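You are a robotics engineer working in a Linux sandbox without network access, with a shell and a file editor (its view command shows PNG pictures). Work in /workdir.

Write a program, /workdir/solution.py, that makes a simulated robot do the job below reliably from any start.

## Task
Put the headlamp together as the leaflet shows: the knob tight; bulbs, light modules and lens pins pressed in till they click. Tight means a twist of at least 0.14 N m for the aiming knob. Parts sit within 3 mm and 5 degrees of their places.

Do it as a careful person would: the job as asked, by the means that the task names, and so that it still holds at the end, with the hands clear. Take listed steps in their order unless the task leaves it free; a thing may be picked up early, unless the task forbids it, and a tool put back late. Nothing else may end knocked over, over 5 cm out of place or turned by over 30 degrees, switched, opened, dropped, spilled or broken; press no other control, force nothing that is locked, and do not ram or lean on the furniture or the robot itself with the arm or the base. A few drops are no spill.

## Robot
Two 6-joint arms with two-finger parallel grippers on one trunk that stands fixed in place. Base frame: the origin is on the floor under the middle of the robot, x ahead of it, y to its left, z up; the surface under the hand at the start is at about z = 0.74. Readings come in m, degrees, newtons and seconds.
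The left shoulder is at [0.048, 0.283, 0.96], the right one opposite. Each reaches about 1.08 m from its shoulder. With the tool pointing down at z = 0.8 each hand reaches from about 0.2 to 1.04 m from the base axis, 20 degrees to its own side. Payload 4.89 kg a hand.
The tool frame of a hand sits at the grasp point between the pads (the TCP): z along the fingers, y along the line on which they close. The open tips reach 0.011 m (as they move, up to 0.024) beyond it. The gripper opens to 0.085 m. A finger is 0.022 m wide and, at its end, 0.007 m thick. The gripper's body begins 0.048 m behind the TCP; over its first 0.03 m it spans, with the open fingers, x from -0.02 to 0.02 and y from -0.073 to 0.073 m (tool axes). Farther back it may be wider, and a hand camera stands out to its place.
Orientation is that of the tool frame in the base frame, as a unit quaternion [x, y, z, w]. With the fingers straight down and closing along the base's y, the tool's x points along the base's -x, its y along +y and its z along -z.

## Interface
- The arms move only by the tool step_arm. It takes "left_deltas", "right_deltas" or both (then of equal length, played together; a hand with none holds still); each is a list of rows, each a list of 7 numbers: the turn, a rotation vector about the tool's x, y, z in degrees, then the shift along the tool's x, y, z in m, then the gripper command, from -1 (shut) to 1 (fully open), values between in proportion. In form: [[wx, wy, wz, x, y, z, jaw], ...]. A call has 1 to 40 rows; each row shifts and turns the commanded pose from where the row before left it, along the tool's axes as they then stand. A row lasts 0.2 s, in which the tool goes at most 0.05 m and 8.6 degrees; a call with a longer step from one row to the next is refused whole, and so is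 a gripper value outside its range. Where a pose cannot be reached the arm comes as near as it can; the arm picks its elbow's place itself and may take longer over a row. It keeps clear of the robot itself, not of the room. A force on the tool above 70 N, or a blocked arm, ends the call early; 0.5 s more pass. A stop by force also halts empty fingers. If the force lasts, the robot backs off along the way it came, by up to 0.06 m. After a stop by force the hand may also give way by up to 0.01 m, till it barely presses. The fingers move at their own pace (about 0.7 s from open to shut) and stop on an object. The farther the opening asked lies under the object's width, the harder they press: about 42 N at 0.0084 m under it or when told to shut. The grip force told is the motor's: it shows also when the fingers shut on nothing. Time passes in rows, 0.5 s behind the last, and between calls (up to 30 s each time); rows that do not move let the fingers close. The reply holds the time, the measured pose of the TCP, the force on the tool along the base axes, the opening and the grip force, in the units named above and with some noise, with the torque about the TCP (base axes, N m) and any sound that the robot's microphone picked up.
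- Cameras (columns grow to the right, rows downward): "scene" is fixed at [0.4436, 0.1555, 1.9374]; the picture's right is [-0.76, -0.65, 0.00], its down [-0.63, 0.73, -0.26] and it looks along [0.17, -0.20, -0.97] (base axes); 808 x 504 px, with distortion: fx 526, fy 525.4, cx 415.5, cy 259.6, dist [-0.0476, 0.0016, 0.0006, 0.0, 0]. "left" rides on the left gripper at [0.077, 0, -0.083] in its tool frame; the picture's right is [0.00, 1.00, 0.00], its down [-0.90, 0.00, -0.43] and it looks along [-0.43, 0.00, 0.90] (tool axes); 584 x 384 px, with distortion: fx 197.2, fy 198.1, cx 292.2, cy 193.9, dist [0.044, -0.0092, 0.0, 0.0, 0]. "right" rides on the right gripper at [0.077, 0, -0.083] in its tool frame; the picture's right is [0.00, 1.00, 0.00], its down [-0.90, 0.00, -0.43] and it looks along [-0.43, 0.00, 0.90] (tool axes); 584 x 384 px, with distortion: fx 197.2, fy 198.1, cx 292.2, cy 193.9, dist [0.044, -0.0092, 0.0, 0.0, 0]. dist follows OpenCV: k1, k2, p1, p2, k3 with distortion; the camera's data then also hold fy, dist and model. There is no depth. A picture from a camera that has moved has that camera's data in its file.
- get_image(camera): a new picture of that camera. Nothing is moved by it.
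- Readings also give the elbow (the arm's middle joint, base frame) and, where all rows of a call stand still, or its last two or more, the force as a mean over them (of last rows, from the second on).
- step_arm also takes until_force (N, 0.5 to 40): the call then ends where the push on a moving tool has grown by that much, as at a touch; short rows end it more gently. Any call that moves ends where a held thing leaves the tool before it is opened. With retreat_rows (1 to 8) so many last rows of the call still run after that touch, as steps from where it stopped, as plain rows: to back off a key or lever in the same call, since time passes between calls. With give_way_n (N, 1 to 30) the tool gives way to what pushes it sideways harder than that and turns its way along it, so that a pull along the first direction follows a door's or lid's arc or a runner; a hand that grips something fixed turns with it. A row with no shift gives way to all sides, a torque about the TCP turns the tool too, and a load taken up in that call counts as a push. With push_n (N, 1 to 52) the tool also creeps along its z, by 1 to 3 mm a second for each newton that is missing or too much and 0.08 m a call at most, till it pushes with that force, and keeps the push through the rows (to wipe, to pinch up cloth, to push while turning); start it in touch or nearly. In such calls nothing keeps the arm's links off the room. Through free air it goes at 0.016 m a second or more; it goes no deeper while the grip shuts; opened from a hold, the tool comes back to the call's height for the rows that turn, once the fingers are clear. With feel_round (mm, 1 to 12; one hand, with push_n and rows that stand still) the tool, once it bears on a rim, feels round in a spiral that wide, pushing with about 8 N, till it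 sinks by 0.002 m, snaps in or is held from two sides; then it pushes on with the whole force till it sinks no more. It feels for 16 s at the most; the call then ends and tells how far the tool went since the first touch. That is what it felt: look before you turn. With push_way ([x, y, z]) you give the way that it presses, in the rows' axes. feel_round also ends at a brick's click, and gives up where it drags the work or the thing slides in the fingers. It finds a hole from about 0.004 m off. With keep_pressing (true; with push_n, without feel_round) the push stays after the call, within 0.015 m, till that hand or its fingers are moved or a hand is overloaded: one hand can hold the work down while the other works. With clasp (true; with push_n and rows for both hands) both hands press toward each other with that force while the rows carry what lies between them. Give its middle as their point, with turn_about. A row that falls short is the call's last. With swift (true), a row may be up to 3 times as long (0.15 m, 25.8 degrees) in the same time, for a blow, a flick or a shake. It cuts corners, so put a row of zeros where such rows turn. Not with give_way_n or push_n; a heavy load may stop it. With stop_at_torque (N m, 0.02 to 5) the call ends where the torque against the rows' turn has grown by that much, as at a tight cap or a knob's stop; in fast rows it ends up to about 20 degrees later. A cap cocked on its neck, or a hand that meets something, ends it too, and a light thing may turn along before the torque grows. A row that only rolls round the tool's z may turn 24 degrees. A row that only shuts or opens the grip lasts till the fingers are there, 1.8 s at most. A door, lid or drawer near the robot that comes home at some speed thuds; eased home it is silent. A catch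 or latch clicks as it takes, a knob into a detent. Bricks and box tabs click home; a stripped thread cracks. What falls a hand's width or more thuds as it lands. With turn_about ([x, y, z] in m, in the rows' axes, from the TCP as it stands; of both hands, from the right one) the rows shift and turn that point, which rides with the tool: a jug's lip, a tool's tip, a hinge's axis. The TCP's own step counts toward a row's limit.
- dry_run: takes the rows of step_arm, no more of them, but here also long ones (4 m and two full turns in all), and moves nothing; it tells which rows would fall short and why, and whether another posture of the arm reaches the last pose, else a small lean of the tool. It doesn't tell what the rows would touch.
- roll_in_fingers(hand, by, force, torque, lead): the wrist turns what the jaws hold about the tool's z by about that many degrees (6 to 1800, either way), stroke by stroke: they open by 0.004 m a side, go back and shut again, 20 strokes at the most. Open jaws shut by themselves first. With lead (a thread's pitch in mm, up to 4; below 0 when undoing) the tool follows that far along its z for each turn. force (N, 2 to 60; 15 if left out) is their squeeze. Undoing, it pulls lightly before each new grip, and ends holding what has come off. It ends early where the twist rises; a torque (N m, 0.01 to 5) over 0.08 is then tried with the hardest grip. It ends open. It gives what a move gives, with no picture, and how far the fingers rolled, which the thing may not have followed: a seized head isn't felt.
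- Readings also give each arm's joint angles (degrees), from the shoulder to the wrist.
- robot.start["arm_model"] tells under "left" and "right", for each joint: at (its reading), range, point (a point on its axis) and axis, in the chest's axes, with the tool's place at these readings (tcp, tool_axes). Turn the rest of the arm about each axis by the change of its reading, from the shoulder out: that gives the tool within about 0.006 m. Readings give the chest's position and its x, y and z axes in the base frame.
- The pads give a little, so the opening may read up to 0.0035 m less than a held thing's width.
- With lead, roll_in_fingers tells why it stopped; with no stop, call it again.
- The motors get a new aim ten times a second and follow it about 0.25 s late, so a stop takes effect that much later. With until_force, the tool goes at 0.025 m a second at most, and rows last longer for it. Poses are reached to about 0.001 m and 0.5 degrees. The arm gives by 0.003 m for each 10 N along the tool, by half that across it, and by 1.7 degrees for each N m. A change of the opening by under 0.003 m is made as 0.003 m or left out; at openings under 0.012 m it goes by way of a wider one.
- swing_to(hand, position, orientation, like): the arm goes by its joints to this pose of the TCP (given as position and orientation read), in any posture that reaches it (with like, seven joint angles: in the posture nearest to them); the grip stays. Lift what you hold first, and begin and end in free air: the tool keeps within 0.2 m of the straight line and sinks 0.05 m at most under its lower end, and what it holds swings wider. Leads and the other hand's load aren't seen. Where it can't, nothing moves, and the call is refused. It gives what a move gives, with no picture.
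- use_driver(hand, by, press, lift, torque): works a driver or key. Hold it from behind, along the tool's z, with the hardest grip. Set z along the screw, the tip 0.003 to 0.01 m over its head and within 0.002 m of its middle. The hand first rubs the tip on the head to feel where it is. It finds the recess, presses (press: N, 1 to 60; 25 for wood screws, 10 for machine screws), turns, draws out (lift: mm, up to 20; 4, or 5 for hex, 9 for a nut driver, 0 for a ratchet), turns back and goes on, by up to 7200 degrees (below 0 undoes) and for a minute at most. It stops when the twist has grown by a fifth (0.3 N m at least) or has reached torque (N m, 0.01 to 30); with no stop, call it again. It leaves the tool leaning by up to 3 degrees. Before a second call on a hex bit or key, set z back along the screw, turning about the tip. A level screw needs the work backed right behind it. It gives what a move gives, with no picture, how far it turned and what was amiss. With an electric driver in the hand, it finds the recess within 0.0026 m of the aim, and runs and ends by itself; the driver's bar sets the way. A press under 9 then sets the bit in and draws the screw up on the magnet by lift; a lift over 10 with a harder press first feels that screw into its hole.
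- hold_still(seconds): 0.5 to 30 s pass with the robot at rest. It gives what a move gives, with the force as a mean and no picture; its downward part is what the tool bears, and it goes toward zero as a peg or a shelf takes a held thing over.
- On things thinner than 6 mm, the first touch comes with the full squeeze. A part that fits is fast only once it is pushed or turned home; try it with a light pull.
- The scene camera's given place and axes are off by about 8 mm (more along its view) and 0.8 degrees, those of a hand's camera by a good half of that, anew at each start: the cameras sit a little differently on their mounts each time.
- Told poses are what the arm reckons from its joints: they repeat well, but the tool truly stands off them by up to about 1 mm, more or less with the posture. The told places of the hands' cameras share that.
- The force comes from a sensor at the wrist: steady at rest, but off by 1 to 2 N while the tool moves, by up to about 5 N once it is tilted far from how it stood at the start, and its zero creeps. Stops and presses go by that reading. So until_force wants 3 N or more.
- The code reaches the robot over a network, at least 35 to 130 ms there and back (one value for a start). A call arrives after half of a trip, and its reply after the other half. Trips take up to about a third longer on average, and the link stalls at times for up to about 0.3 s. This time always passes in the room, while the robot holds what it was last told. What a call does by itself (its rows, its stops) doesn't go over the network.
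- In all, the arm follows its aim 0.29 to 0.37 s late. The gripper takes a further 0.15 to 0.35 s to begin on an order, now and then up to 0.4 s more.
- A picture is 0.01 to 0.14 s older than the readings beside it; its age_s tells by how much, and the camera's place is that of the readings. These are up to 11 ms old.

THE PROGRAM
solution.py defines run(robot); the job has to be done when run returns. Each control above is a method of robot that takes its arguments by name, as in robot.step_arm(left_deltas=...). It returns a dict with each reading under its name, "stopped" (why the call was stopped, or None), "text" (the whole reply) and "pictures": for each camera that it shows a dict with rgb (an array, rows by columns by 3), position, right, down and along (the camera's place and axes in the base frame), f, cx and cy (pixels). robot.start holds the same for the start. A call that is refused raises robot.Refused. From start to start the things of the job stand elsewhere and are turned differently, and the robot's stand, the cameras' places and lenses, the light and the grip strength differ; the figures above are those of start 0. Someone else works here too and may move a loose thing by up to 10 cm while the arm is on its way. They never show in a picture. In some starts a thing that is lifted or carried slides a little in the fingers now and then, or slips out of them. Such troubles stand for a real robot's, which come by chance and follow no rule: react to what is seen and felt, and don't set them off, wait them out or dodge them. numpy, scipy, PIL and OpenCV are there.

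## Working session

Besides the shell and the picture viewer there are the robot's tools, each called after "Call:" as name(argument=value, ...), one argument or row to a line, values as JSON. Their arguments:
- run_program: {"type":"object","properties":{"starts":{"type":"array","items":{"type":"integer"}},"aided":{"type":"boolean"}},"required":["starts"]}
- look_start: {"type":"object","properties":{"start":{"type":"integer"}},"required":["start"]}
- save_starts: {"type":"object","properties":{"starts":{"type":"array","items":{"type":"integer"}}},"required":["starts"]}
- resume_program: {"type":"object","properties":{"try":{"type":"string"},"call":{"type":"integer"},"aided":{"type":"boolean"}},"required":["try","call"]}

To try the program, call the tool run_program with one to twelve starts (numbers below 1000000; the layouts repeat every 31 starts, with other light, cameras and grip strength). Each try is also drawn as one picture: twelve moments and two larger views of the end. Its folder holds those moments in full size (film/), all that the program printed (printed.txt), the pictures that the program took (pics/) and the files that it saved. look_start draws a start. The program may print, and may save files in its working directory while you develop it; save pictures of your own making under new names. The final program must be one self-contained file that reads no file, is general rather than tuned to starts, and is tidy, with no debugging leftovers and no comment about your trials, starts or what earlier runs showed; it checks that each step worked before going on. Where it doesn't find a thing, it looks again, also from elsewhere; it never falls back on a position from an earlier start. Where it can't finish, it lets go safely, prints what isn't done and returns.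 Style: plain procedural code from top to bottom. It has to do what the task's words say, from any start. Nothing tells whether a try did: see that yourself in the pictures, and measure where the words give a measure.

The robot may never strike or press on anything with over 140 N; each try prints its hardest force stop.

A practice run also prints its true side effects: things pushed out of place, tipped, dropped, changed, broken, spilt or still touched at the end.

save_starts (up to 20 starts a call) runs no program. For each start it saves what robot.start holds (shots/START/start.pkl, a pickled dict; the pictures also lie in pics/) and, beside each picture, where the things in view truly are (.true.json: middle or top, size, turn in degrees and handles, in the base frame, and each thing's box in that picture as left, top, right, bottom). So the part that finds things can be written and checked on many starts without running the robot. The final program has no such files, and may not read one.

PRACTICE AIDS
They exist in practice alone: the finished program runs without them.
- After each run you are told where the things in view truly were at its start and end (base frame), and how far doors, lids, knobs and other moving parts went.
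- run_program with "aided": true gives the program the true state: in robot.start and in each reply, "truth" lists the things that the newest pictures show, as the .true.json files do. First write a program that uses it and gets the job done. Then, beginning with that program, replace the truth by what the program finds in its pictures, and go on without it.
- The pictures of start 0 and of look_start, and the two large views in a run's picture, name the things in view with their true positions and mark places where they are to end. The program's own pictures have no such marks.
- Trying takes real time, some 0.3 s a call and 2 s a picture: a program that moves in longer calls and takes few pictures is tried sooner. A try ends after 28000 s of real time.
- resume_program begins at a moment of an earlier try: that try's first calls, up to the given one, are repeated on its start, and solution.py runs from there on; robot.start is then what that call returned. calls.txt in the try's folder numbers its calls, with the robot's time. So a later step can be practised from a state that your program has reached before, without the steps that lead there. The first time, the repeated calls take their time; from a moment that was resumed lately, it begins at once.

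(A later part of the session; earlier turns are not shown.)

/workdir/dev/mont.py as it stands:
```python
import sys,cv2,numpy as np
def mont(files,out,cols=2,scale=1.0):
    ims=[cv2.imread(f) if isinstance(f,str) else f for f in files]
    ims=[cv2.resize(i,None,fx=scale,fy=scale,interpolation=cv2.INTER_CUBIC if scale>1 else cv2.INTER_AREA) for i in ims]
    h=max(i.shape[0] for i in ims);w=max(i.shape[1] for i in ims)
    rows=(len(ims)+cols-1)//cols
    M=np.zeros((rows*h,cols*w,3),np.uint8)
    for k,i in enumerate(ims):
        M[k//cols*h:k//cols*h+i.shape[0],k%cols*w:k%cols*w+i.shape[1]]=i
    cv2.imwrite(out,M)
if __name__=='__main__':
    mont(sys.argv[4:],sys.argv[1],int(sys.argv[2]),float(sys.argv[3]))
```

View /workdir/view/a.png

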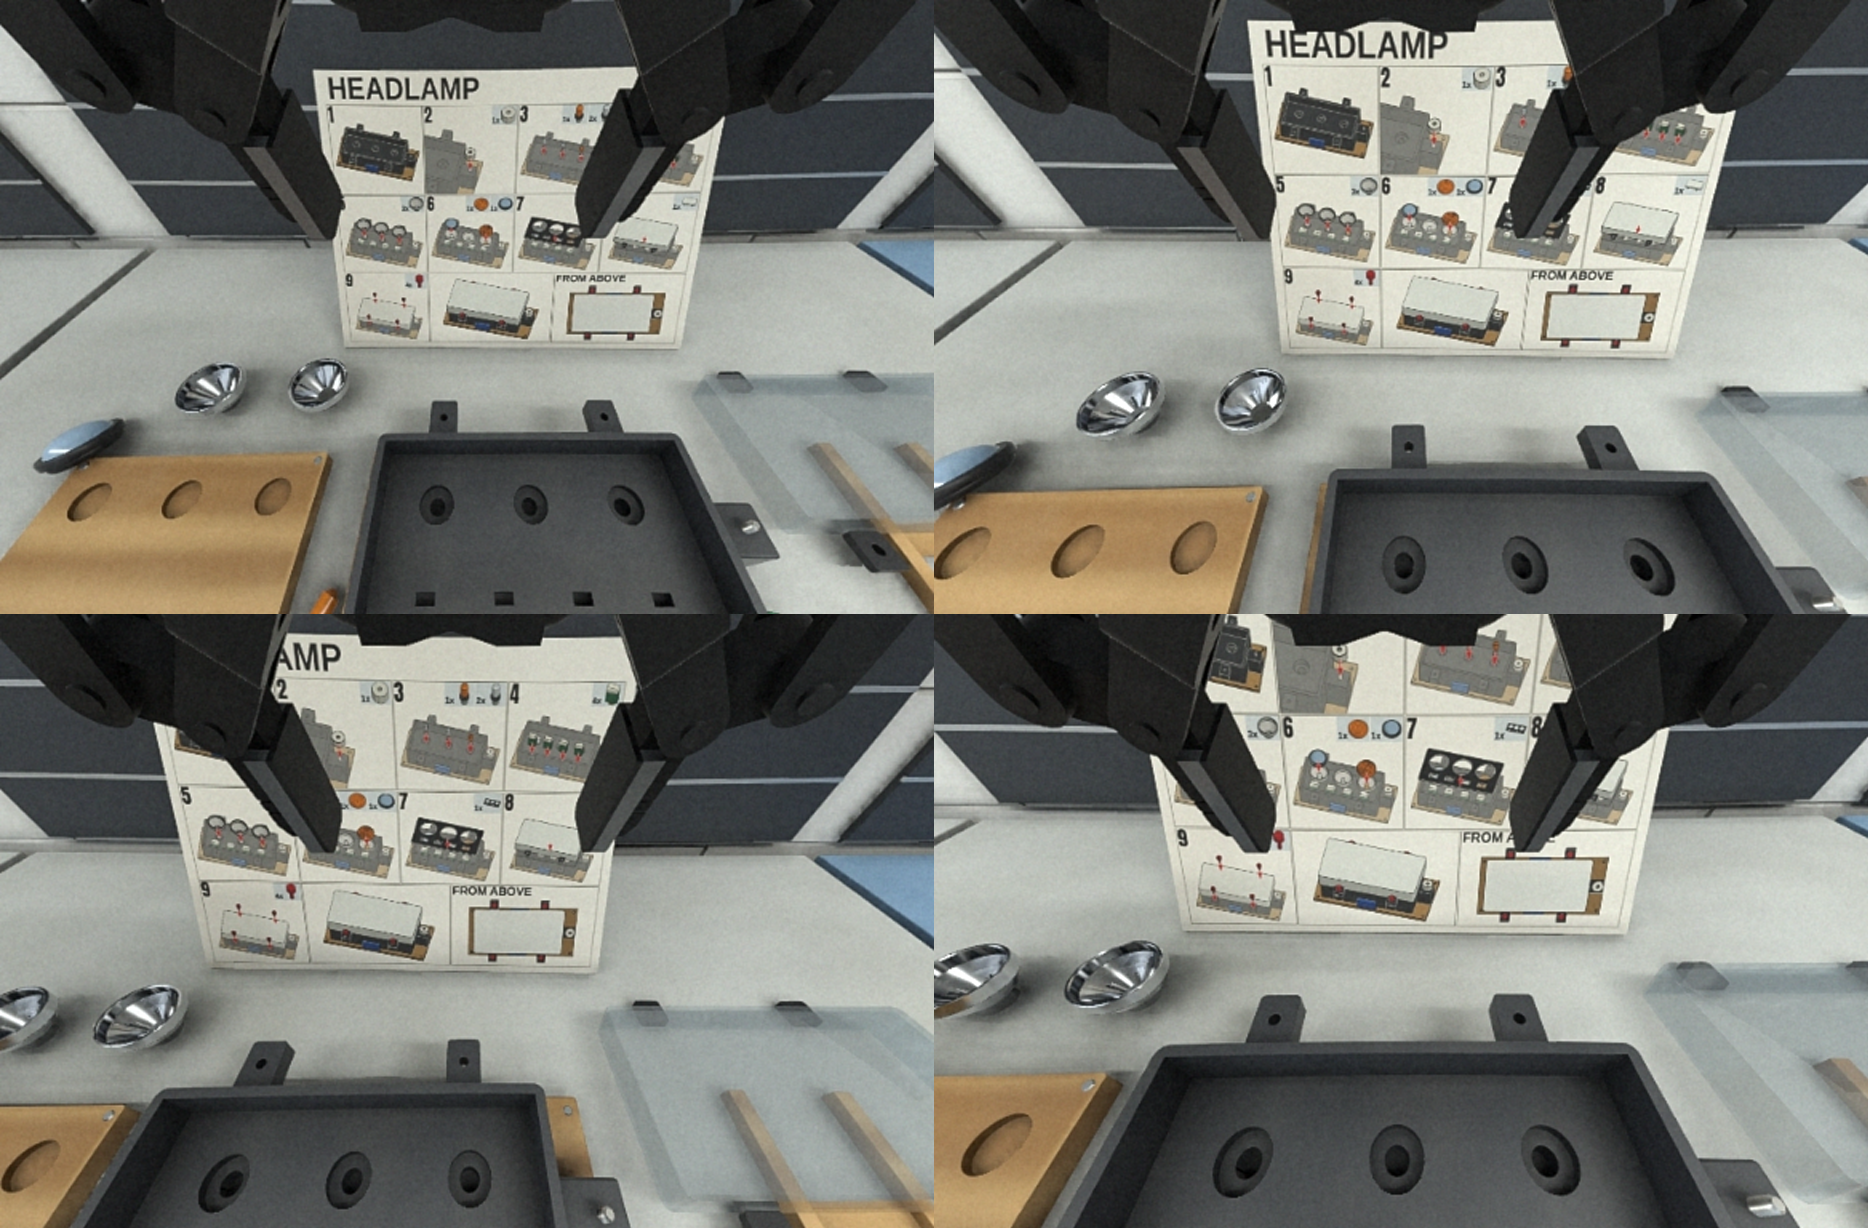

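View /workdir/view/b.png

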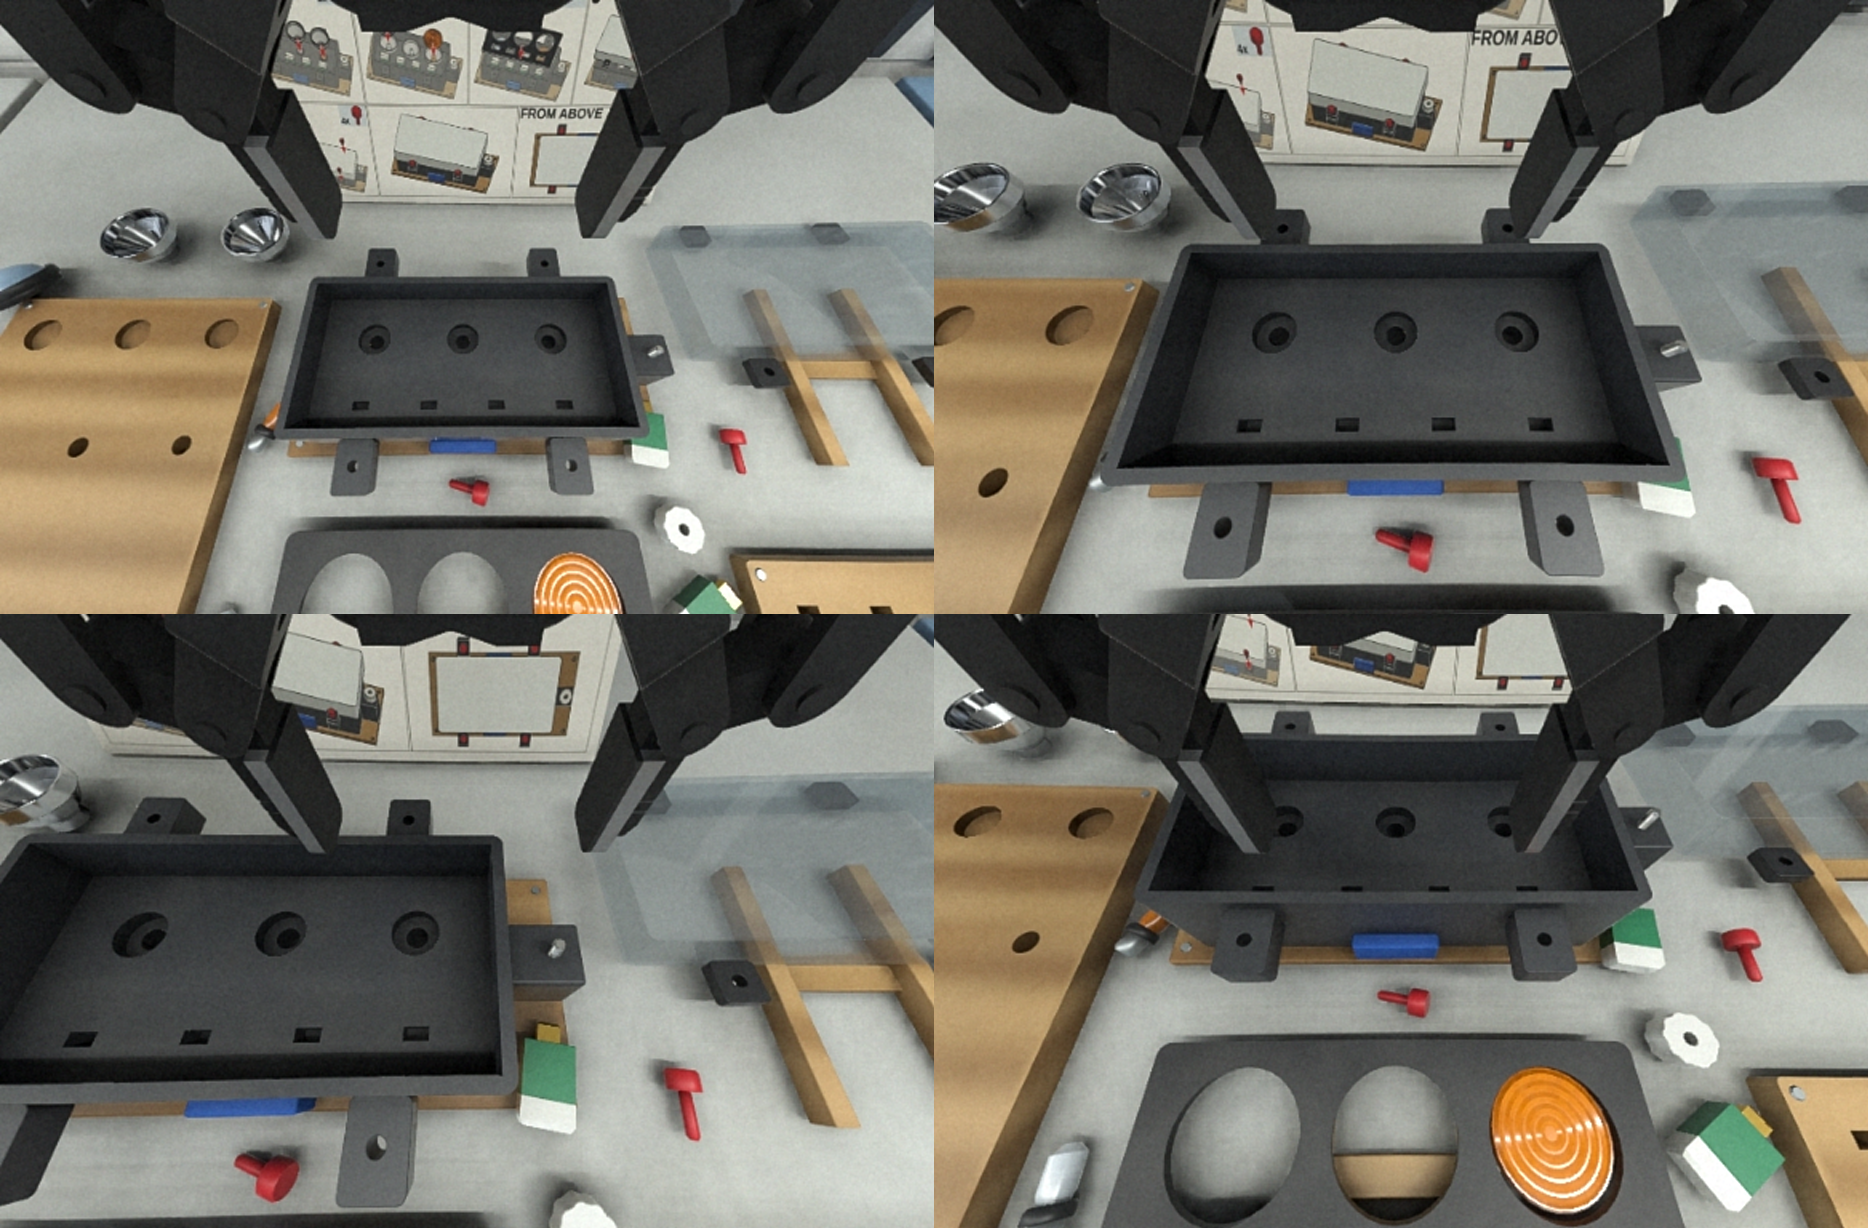

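View /workdir/view/c.png

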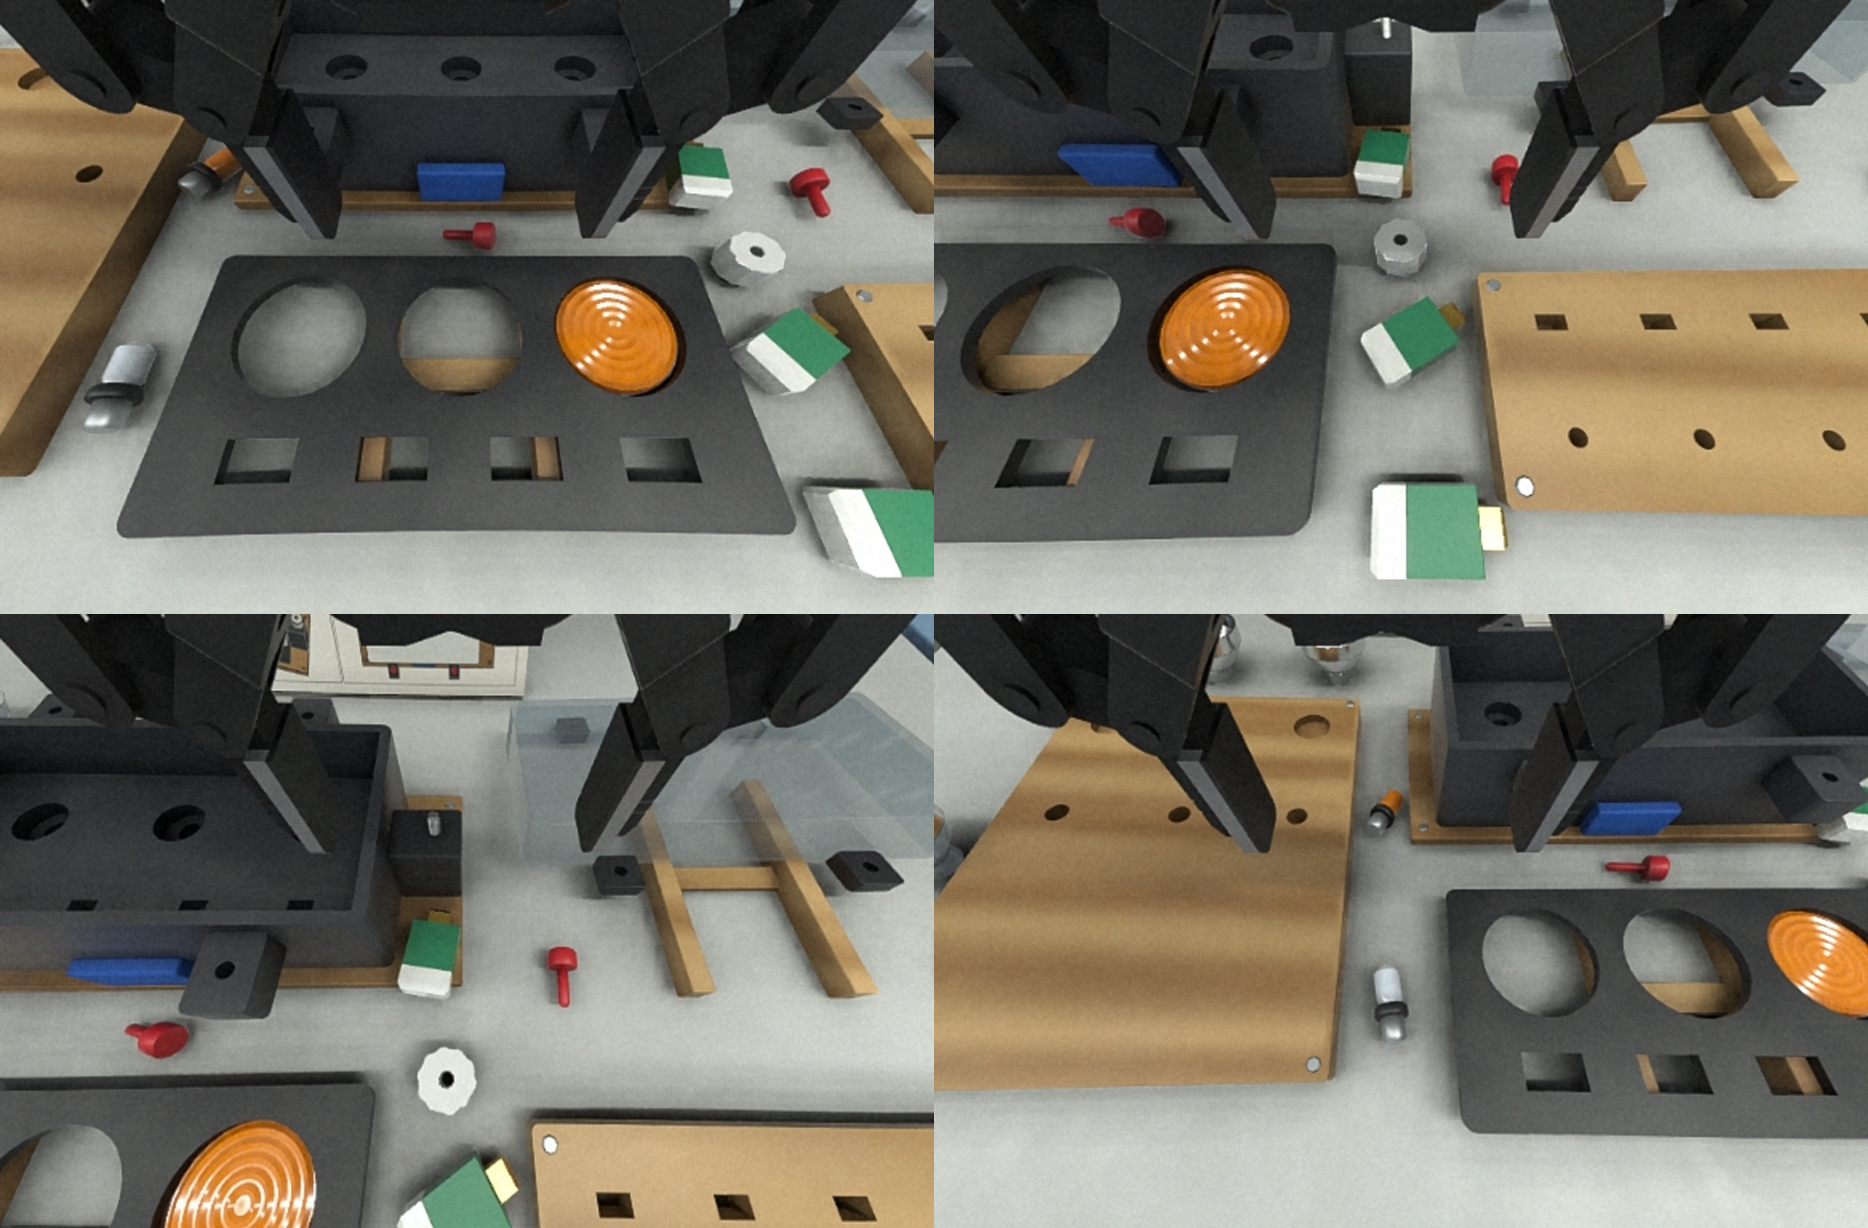

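View /workdir/view/d.png

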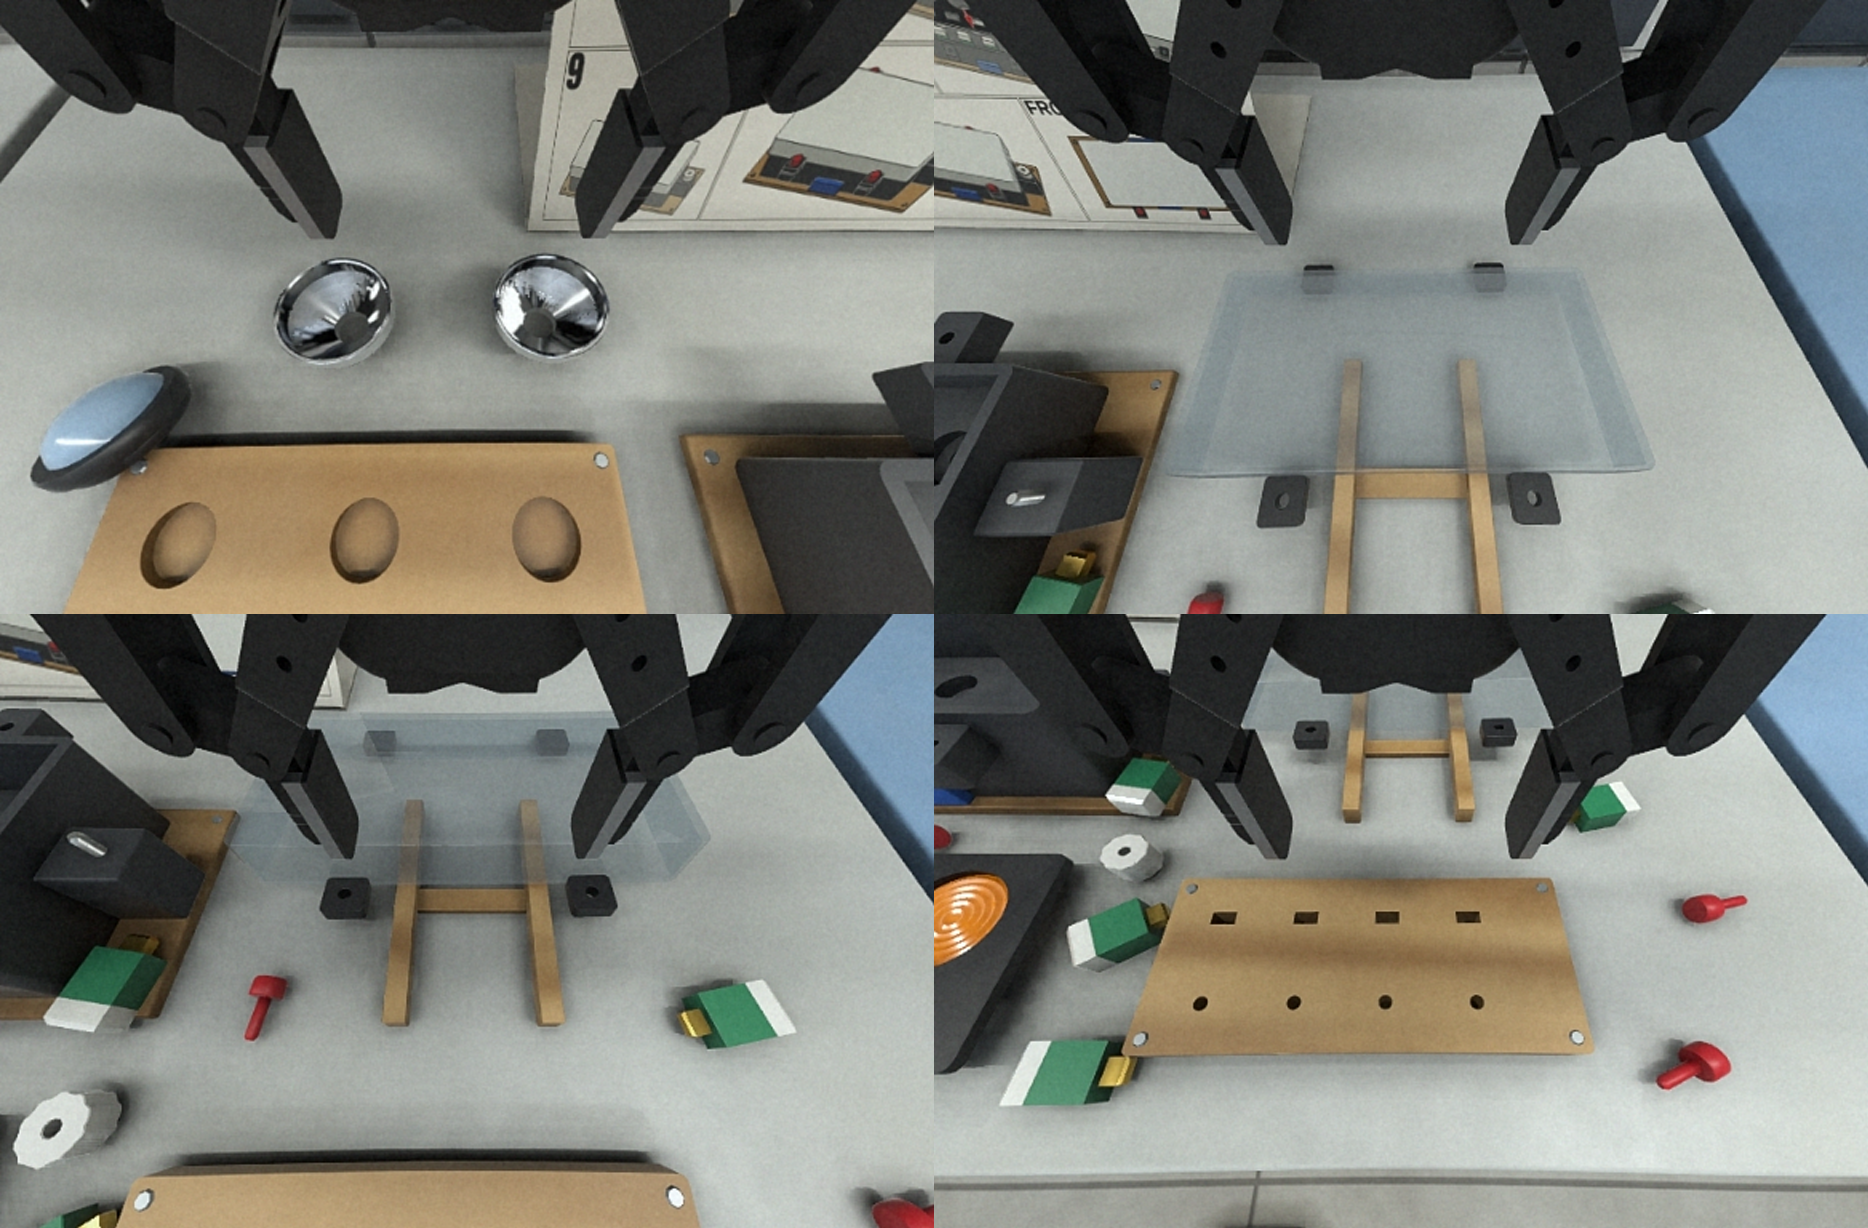

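```bash
cd /workdir; python3 - <<'E'
import pickle,json,numpy as np
from scipy.spatial.transform import Rotation as Rot
np.set_printoptions(precision=3,suppress=True,linewidth=200)
for s in range(34):
    d=pickle.load(open(f'shots/{s}/start.pkl','rb'))
    o=f'{s:2d} '
    p=d['pictures']['scene']; o+=f"sc {p['position']} f{p['f']:.0f} {p['rgb'].shape[:2]} "
    for h in('left',):
        p=d['pictures'][h];R=Rot.from_quat(d[h+'_orientation']).as_matrix()
        o+=f"{R.T@(p['position']-d[h+'_position'])} {R.T@p['along']} f{p['f']:.0f} {p['rgb'].shape[:2]} k{p['dist'][0]:.3f} {p['model']} "
    o+=f"fr{d['pictures']['right']['f']:.0f} L{np.array(d['left_position'])} R{np.array(d['right_position'])}"
    if s%3==0 or s>30: print(o)
print()
for s in range(34):
    seen={}
    for c in ['scene','left','right']:
        for t in json.load(open(f'/workdir/shots/{s}/pics/000_{c}.true.json'))['things']:
            seen[(t['name'],tuple(t['centre']))]=t
    o=f'{s:2d} n{len(seen)} '
    for k in sorted(seen):
        t=seen[k];n=t['name'];z=t['centre'][2];ti=t['tilt']
        usual={'reflector bowl':(0,.758),'projector lens':(0,.753),'amber cover':(0,.748),'white bulb':(96,.748),'amber bulb':(96,.748),'running light module':(90,.747),'lens pin':(90,.748)}
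        if n in usual:
            if (ti,z)==usual[n] or (n=='lens pin' and (ti,z)==(76,.746)):continue
            o+=f"{n.split()[-1] if 'pin' in n or 'cover' in n or 'bulb' in n or 'mod' in n or 'bowl' in n else 'proj'}:{ti}/{int(z*1000)} "
        else: o+=f"{n.split()[-1].upper()}{t['centre']}y{t['yaw']:.0f}t{ti} "
    print(o)
E
```

```text
 0 sc [0.444 0.155 1.937] f526 (504, 808) [ 0.076 -0.001 -0.083] [-0.432 -0.001  0.902] f197 (384, 584) k0.044 radial fr197 L[0.625 0.235 1.097] R[ 0.592 -0.248  1.085]
 3 sc [ 0.409 -0.043  1.879] f606 (504, 808) [ 0.077  0.001 -0.084] [-0.43  -0.     0.902] f197 (384, 584) k0.044 radial fr197 L[0.543 0.141 1.104] R[ 0.667 -0.383  1.078]
 6 sc [0.437 0.365 1.856] f498 (504, 808) [ 0.078  0.001 -0.083] [-0.431  0.002  0.902] f197 (384, 584) k0.044 radial fr197 L[0.467 0.383 1.088] R[ 0.548 -0.115  1.011]
 9 sc [ 0.497 -0.108  1.863] f493 (504, 808) [ 0.078  0.001 -0.084] [-0.429 -0.001  0.903] f197 (384, 584) k0.044 radial fr197 L[ 0.559 -0.037  1.018] R[ 0.208 -0.913  1.065]
12 sc [0.262 0.027 2.265] f661 (504, 808) [ 0.078  0.001 -0.083] [-0.431 -0.001  0.902] f197 (384, 584) k0.044 radial fr197 L[0.579 0.277 1.011] R[ 0.523 -0.202  1.093]
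15 sc [0.27  0.97  1.846] f661 (504, 808) [ 0.077  0.001 -0.083] [-0.43   0.     0.903] f197 (384, 584) k0.044 radial fr197 L[0.463 0.401 1.03 ] R[ 0.545 -0.132  1.105]
18 sc [ 0.447 -0.248  1.892] f535 (504, 808) [ 0.078 -0.001 -0.083] [-0.43  -0.002  0.903] f197 (384, 584) k0.044 radial fr197 L[0.56  0.267 1.08 ] R[ 0.543 -0.141  1.04 ]
21 sc [0.364 0.255 1.879] f540 (504, 808) [ 0.076  0.    -0.083] [-0.43   0.002  0.903] f197 (384, 584) k0.044 radial fr197 L[0.469 0.366 1.059] R[ 0.554 -0.083  1.073]
24 sc [ 0.323 -0.442  1.917] f489 (504, 808) [ 0.077 -0.001 -0.083] [-0.43  -0.001  0.903] f197 (384, 584) k0.044 radial fr197 L[ 0.559 -0.037  1.051] R[ 0.429 -0.444  1.036]
27 sc [0.47  0.309 1.883] f497 (504, 808) [ 0.077  0.001 -0.083] [-0.429  0.001  0.903] f197 (384, 584) k0.044 radial fr197 L[0.486 0.381 1.065] R[ 0.58  -0.159  1.109]
30 sc [ 0.155 -0.075  1.855] f444 (504, 808) [ 0.078  0.    -0.083] [-0.429  0.001  0.903] f197 (384, 584) k0.044 radial fr197 L[0.406 0.435 1.105] R[0.56  0.017 1.09 ]
31 sc [0.32  0.033 1.925] f602 (504, 808) [ 0.078 -0.    -0.083] [-0.431 -0.001  0.902] f197 (384, 584) k0.044 radial fr197 L[0.687 0.312 1.039] R[ 0.592 -0.224  1.02 ]
32 sc [ 0.318 -0.06   1.897] f661 (504, 808) [ 0.077  0.001 -0.084] [-0.431  0.     0.902] f197 (384, 584) k0.044 radial fr197 L[0.688 0.217 1.026] R[ 0.553 -0.342  1.028]
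33 sc [ 0.335 -0.021  1.918] f571 (504, 808) [ 0.076 -0.001 -0.083] [-0.43  -0.001  0.903] f197 (384, 584) k0.044 radial fr197 L[0.568 0.172 1.042] R[ 0.645 -0.271  1.107]

 0 n16 MASK[0.587, -0.026, 0.756]y-88t0 LENS[0.793, -0.379, 0.765]y105t5 
 1 n16 cover:0/766 MASK[0.478, -0.13, 0.756]y-89t0 LENS[0.676, -0.536, 0.759]y175t2 proj:0/771 
 2 n16 cover:29/758 MASK[0.48, -0.03, 0.756]y-90t0 LENS[0.751, -0.372, 0.766]y1t4 proj:0/771 module:0/770 
 3 n16 MASK[0.58, 0.02, 0.756]y-90t0 LENS[0.825, -0.302, 0.765]y-89t5 proj:31/764 module:90/755 
 4 n16 bulb:96/757 cover:7/770 MASK[0.434, 0.16, 0.757]y-89t7 LENS[0.687, -0.251, 0.765]y-9t4 proj:7/760 module:109/754 bulb:96/757 
 5 n16 MASK[0.53, 0.07, 0.756]y-90t0 LENS[0.705, -0.255, 0.77]y-90t0 proj:4/763 bulb:104/750 
 6 n16 cover:0/766 MASK[0.58, 0.07, 0.756]y-90t0 LENS[0.777, -0.277, 0.765]y-90t5 proj:0/772 module:96/751 module:96/749 
 7 n16 bulb:104/750 MASK[0.58, 0.02, 0.756]y-90t0 LENS[0.801, -0.289, 0.765]y8t5 module:78/750 bulb:96/749 
 8 n16 cover:0/767 MASK[0.48, 0.02, 0.756]y-90t0 LENS[0.655, -0.305, 0.77]y-90t0 proj:0/771 bowl:0/770 
 9 n16 MASK[0.457, -0.42, 0.763]y-137t9 LENS[0.371, -0.803, 0.765]y-26t5 proj:9/760 bowl:0/770 bulb:0/766 
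10 n16 cover:0/767 MASK[0.537, 0.085, 0.756]y-79t0 LENS[0.765, -0.242, 0.766]y-12t4 bowl:6/759 bowl:57/760 module:104/759 
11 n16 cover:0/766 MASK[0.58, 0.02, 0.757]y-90t0 LENS[0.754, -0.29, 0.77]y-90t0 proj:0/772 bowl:58/760 
12 n16 MASK[0.587, 0.099, 0.758]y-91t7 pin:8/759 LENS[0.784, -0.31, 0.765]y97t5 proj:7/761 bowl:0/770 module:92/752 bulb:96/749 
13 n16 cover:0/767 MASK[0.48, -0.13, 0.756]y-90t0 LENS[0.681, -0.548, 0.765]y-37t5 proj:0/771 module:90/750 
14 n16 cover:13/753 MASK[0.58, -0.08, 0.756]y-90t0 LENS[0.812, -0.433, 0.767]y-4t5 proj:25/762 module:80/753 
15 n16 cover:0/766 MASK[0.53, 0.07, 0.756]y-90t0 LENS[0.705, -0.255, 0.77]y-90t0 proj:0/772 bowl:0/770 module:103/753 module:98/752 
16 n16 cover:0/766 MASK[0.43, 0.12, 0.756]y-90t0 LENS[0.662, -0.273, 0.765]y-117t5 proj:26/763 bowl:56/760 bowl:57/760 
17 n16 cover:28/758 MASK[0.58, 0.02, 0.756]y-90t0 LENS[0.806, -0.287, 0.767]y176t5 
18 n16 cover:0/767 MASK[0.624, 0.075, 0.756]y-90t0 LENS[0.869, -0.303, 0.765]y-12t4 proj:0/771 module:90/755 module:90/755 bulb:96/749 
19 n16 MASK[0.532, -0.354, 0.756]y-137t0 LENS[0.432, -0.806, 0.765]y44t5 proj:0/771 bowl:0/770 bulb:96/749 
20 n16 cover:0/767 MASK[0.53, -0.03, 0.756]y-90t0 LENS[0.727, -0.322, 0.765]y-90t5 proj:0/772 bowl:14/760 
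21 n16 cover:0/767 MASK[0.53, 0.12, 0.756]y-90t0 LENS[0.705, -0.205, 0.77]y-90t0 proj:26/762 bowl:57/760 module:90/755 bulb:96/757 
22 n16 cover:27/758 MASK[0.682, 0.108, 0.757]y-89t7 LENS[0.85, -0.32, 0.769]y-87t5 proj:16/766 
23 n16 cover:0/767 MASK[0.63, 0.02, 0.756]y-90t0 LENS[0.827, -0.383, 0.766]y96t4 proj:0/771 
24 n16 cover:0/766 MASK[0.48, -0.33, 0.756]y-90t0 LENS[0.706, -0.713, 0.765]y-95t5 module:90/755 bulb:96/757 
25 n16 cover:26/757 MASK[0.63, 0.02, 0.756]y-90t0 LENS[0.805, -0.305, 0.77]y-90t0 proj:27/763 
26 n16 bulb:96/749 MASK[0.58, 0.119, 0.756]y-89t0 LENS[0.836, -0.232, 0.765]y92t5 proj:32/764 module:96/749 
27 n16 cover:0/766 MASK[0.575, 0.125, 0.757]y-94t0 LENS[0.769, -0.117, 0.763]y-174t1 proj:0/772 bowl:6/759 
28 n16 cover:0/767 MASK[0.583, 0.025, 0.756]y-88t0 LENS[0.766, -0.284, 0.77]y90t0 proj:0/772 bowl:6/759 bowl:57/760 
29 n16 cover:27/758 MASK[0.53, -0.08, 0.756]y-90t0 LENS[0.762, -0.481, 0.765]y-128t5 proj:0/771 bowl:0/770 
30 n16 cover:26/757 MASK[0.376, 0.277, 0.756]y-90t0 LENS[0.575, 0.017, 0.759]y-1t2 proj:0/771 bowl:0/770 bowl:6/759 
31 n16 MASK[0.587, -0.026, 0.756]y-88t0 LENS[0.793, -0.379, 0.765]y105t5 
32 n16 cover:0/766 MASK[0.478, -0.13, 0.756]y-89t0 LENS[0.676, -0.536, 0.759]y175t2 proj:0/771 
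33 n16 cover:29/758 MASK[0.48, -0.03, 0.756]y-90t0 LENS[0.751, -0.372, 0.766]y1t4 proj:0/771 module:0/770 
```

```bash
cd /workdir; python3 dev/mont.py view/a.png 2 1 shots/{9,19,24,30,15,10}/pics/000_scene.png
```

```text
(no output)
```

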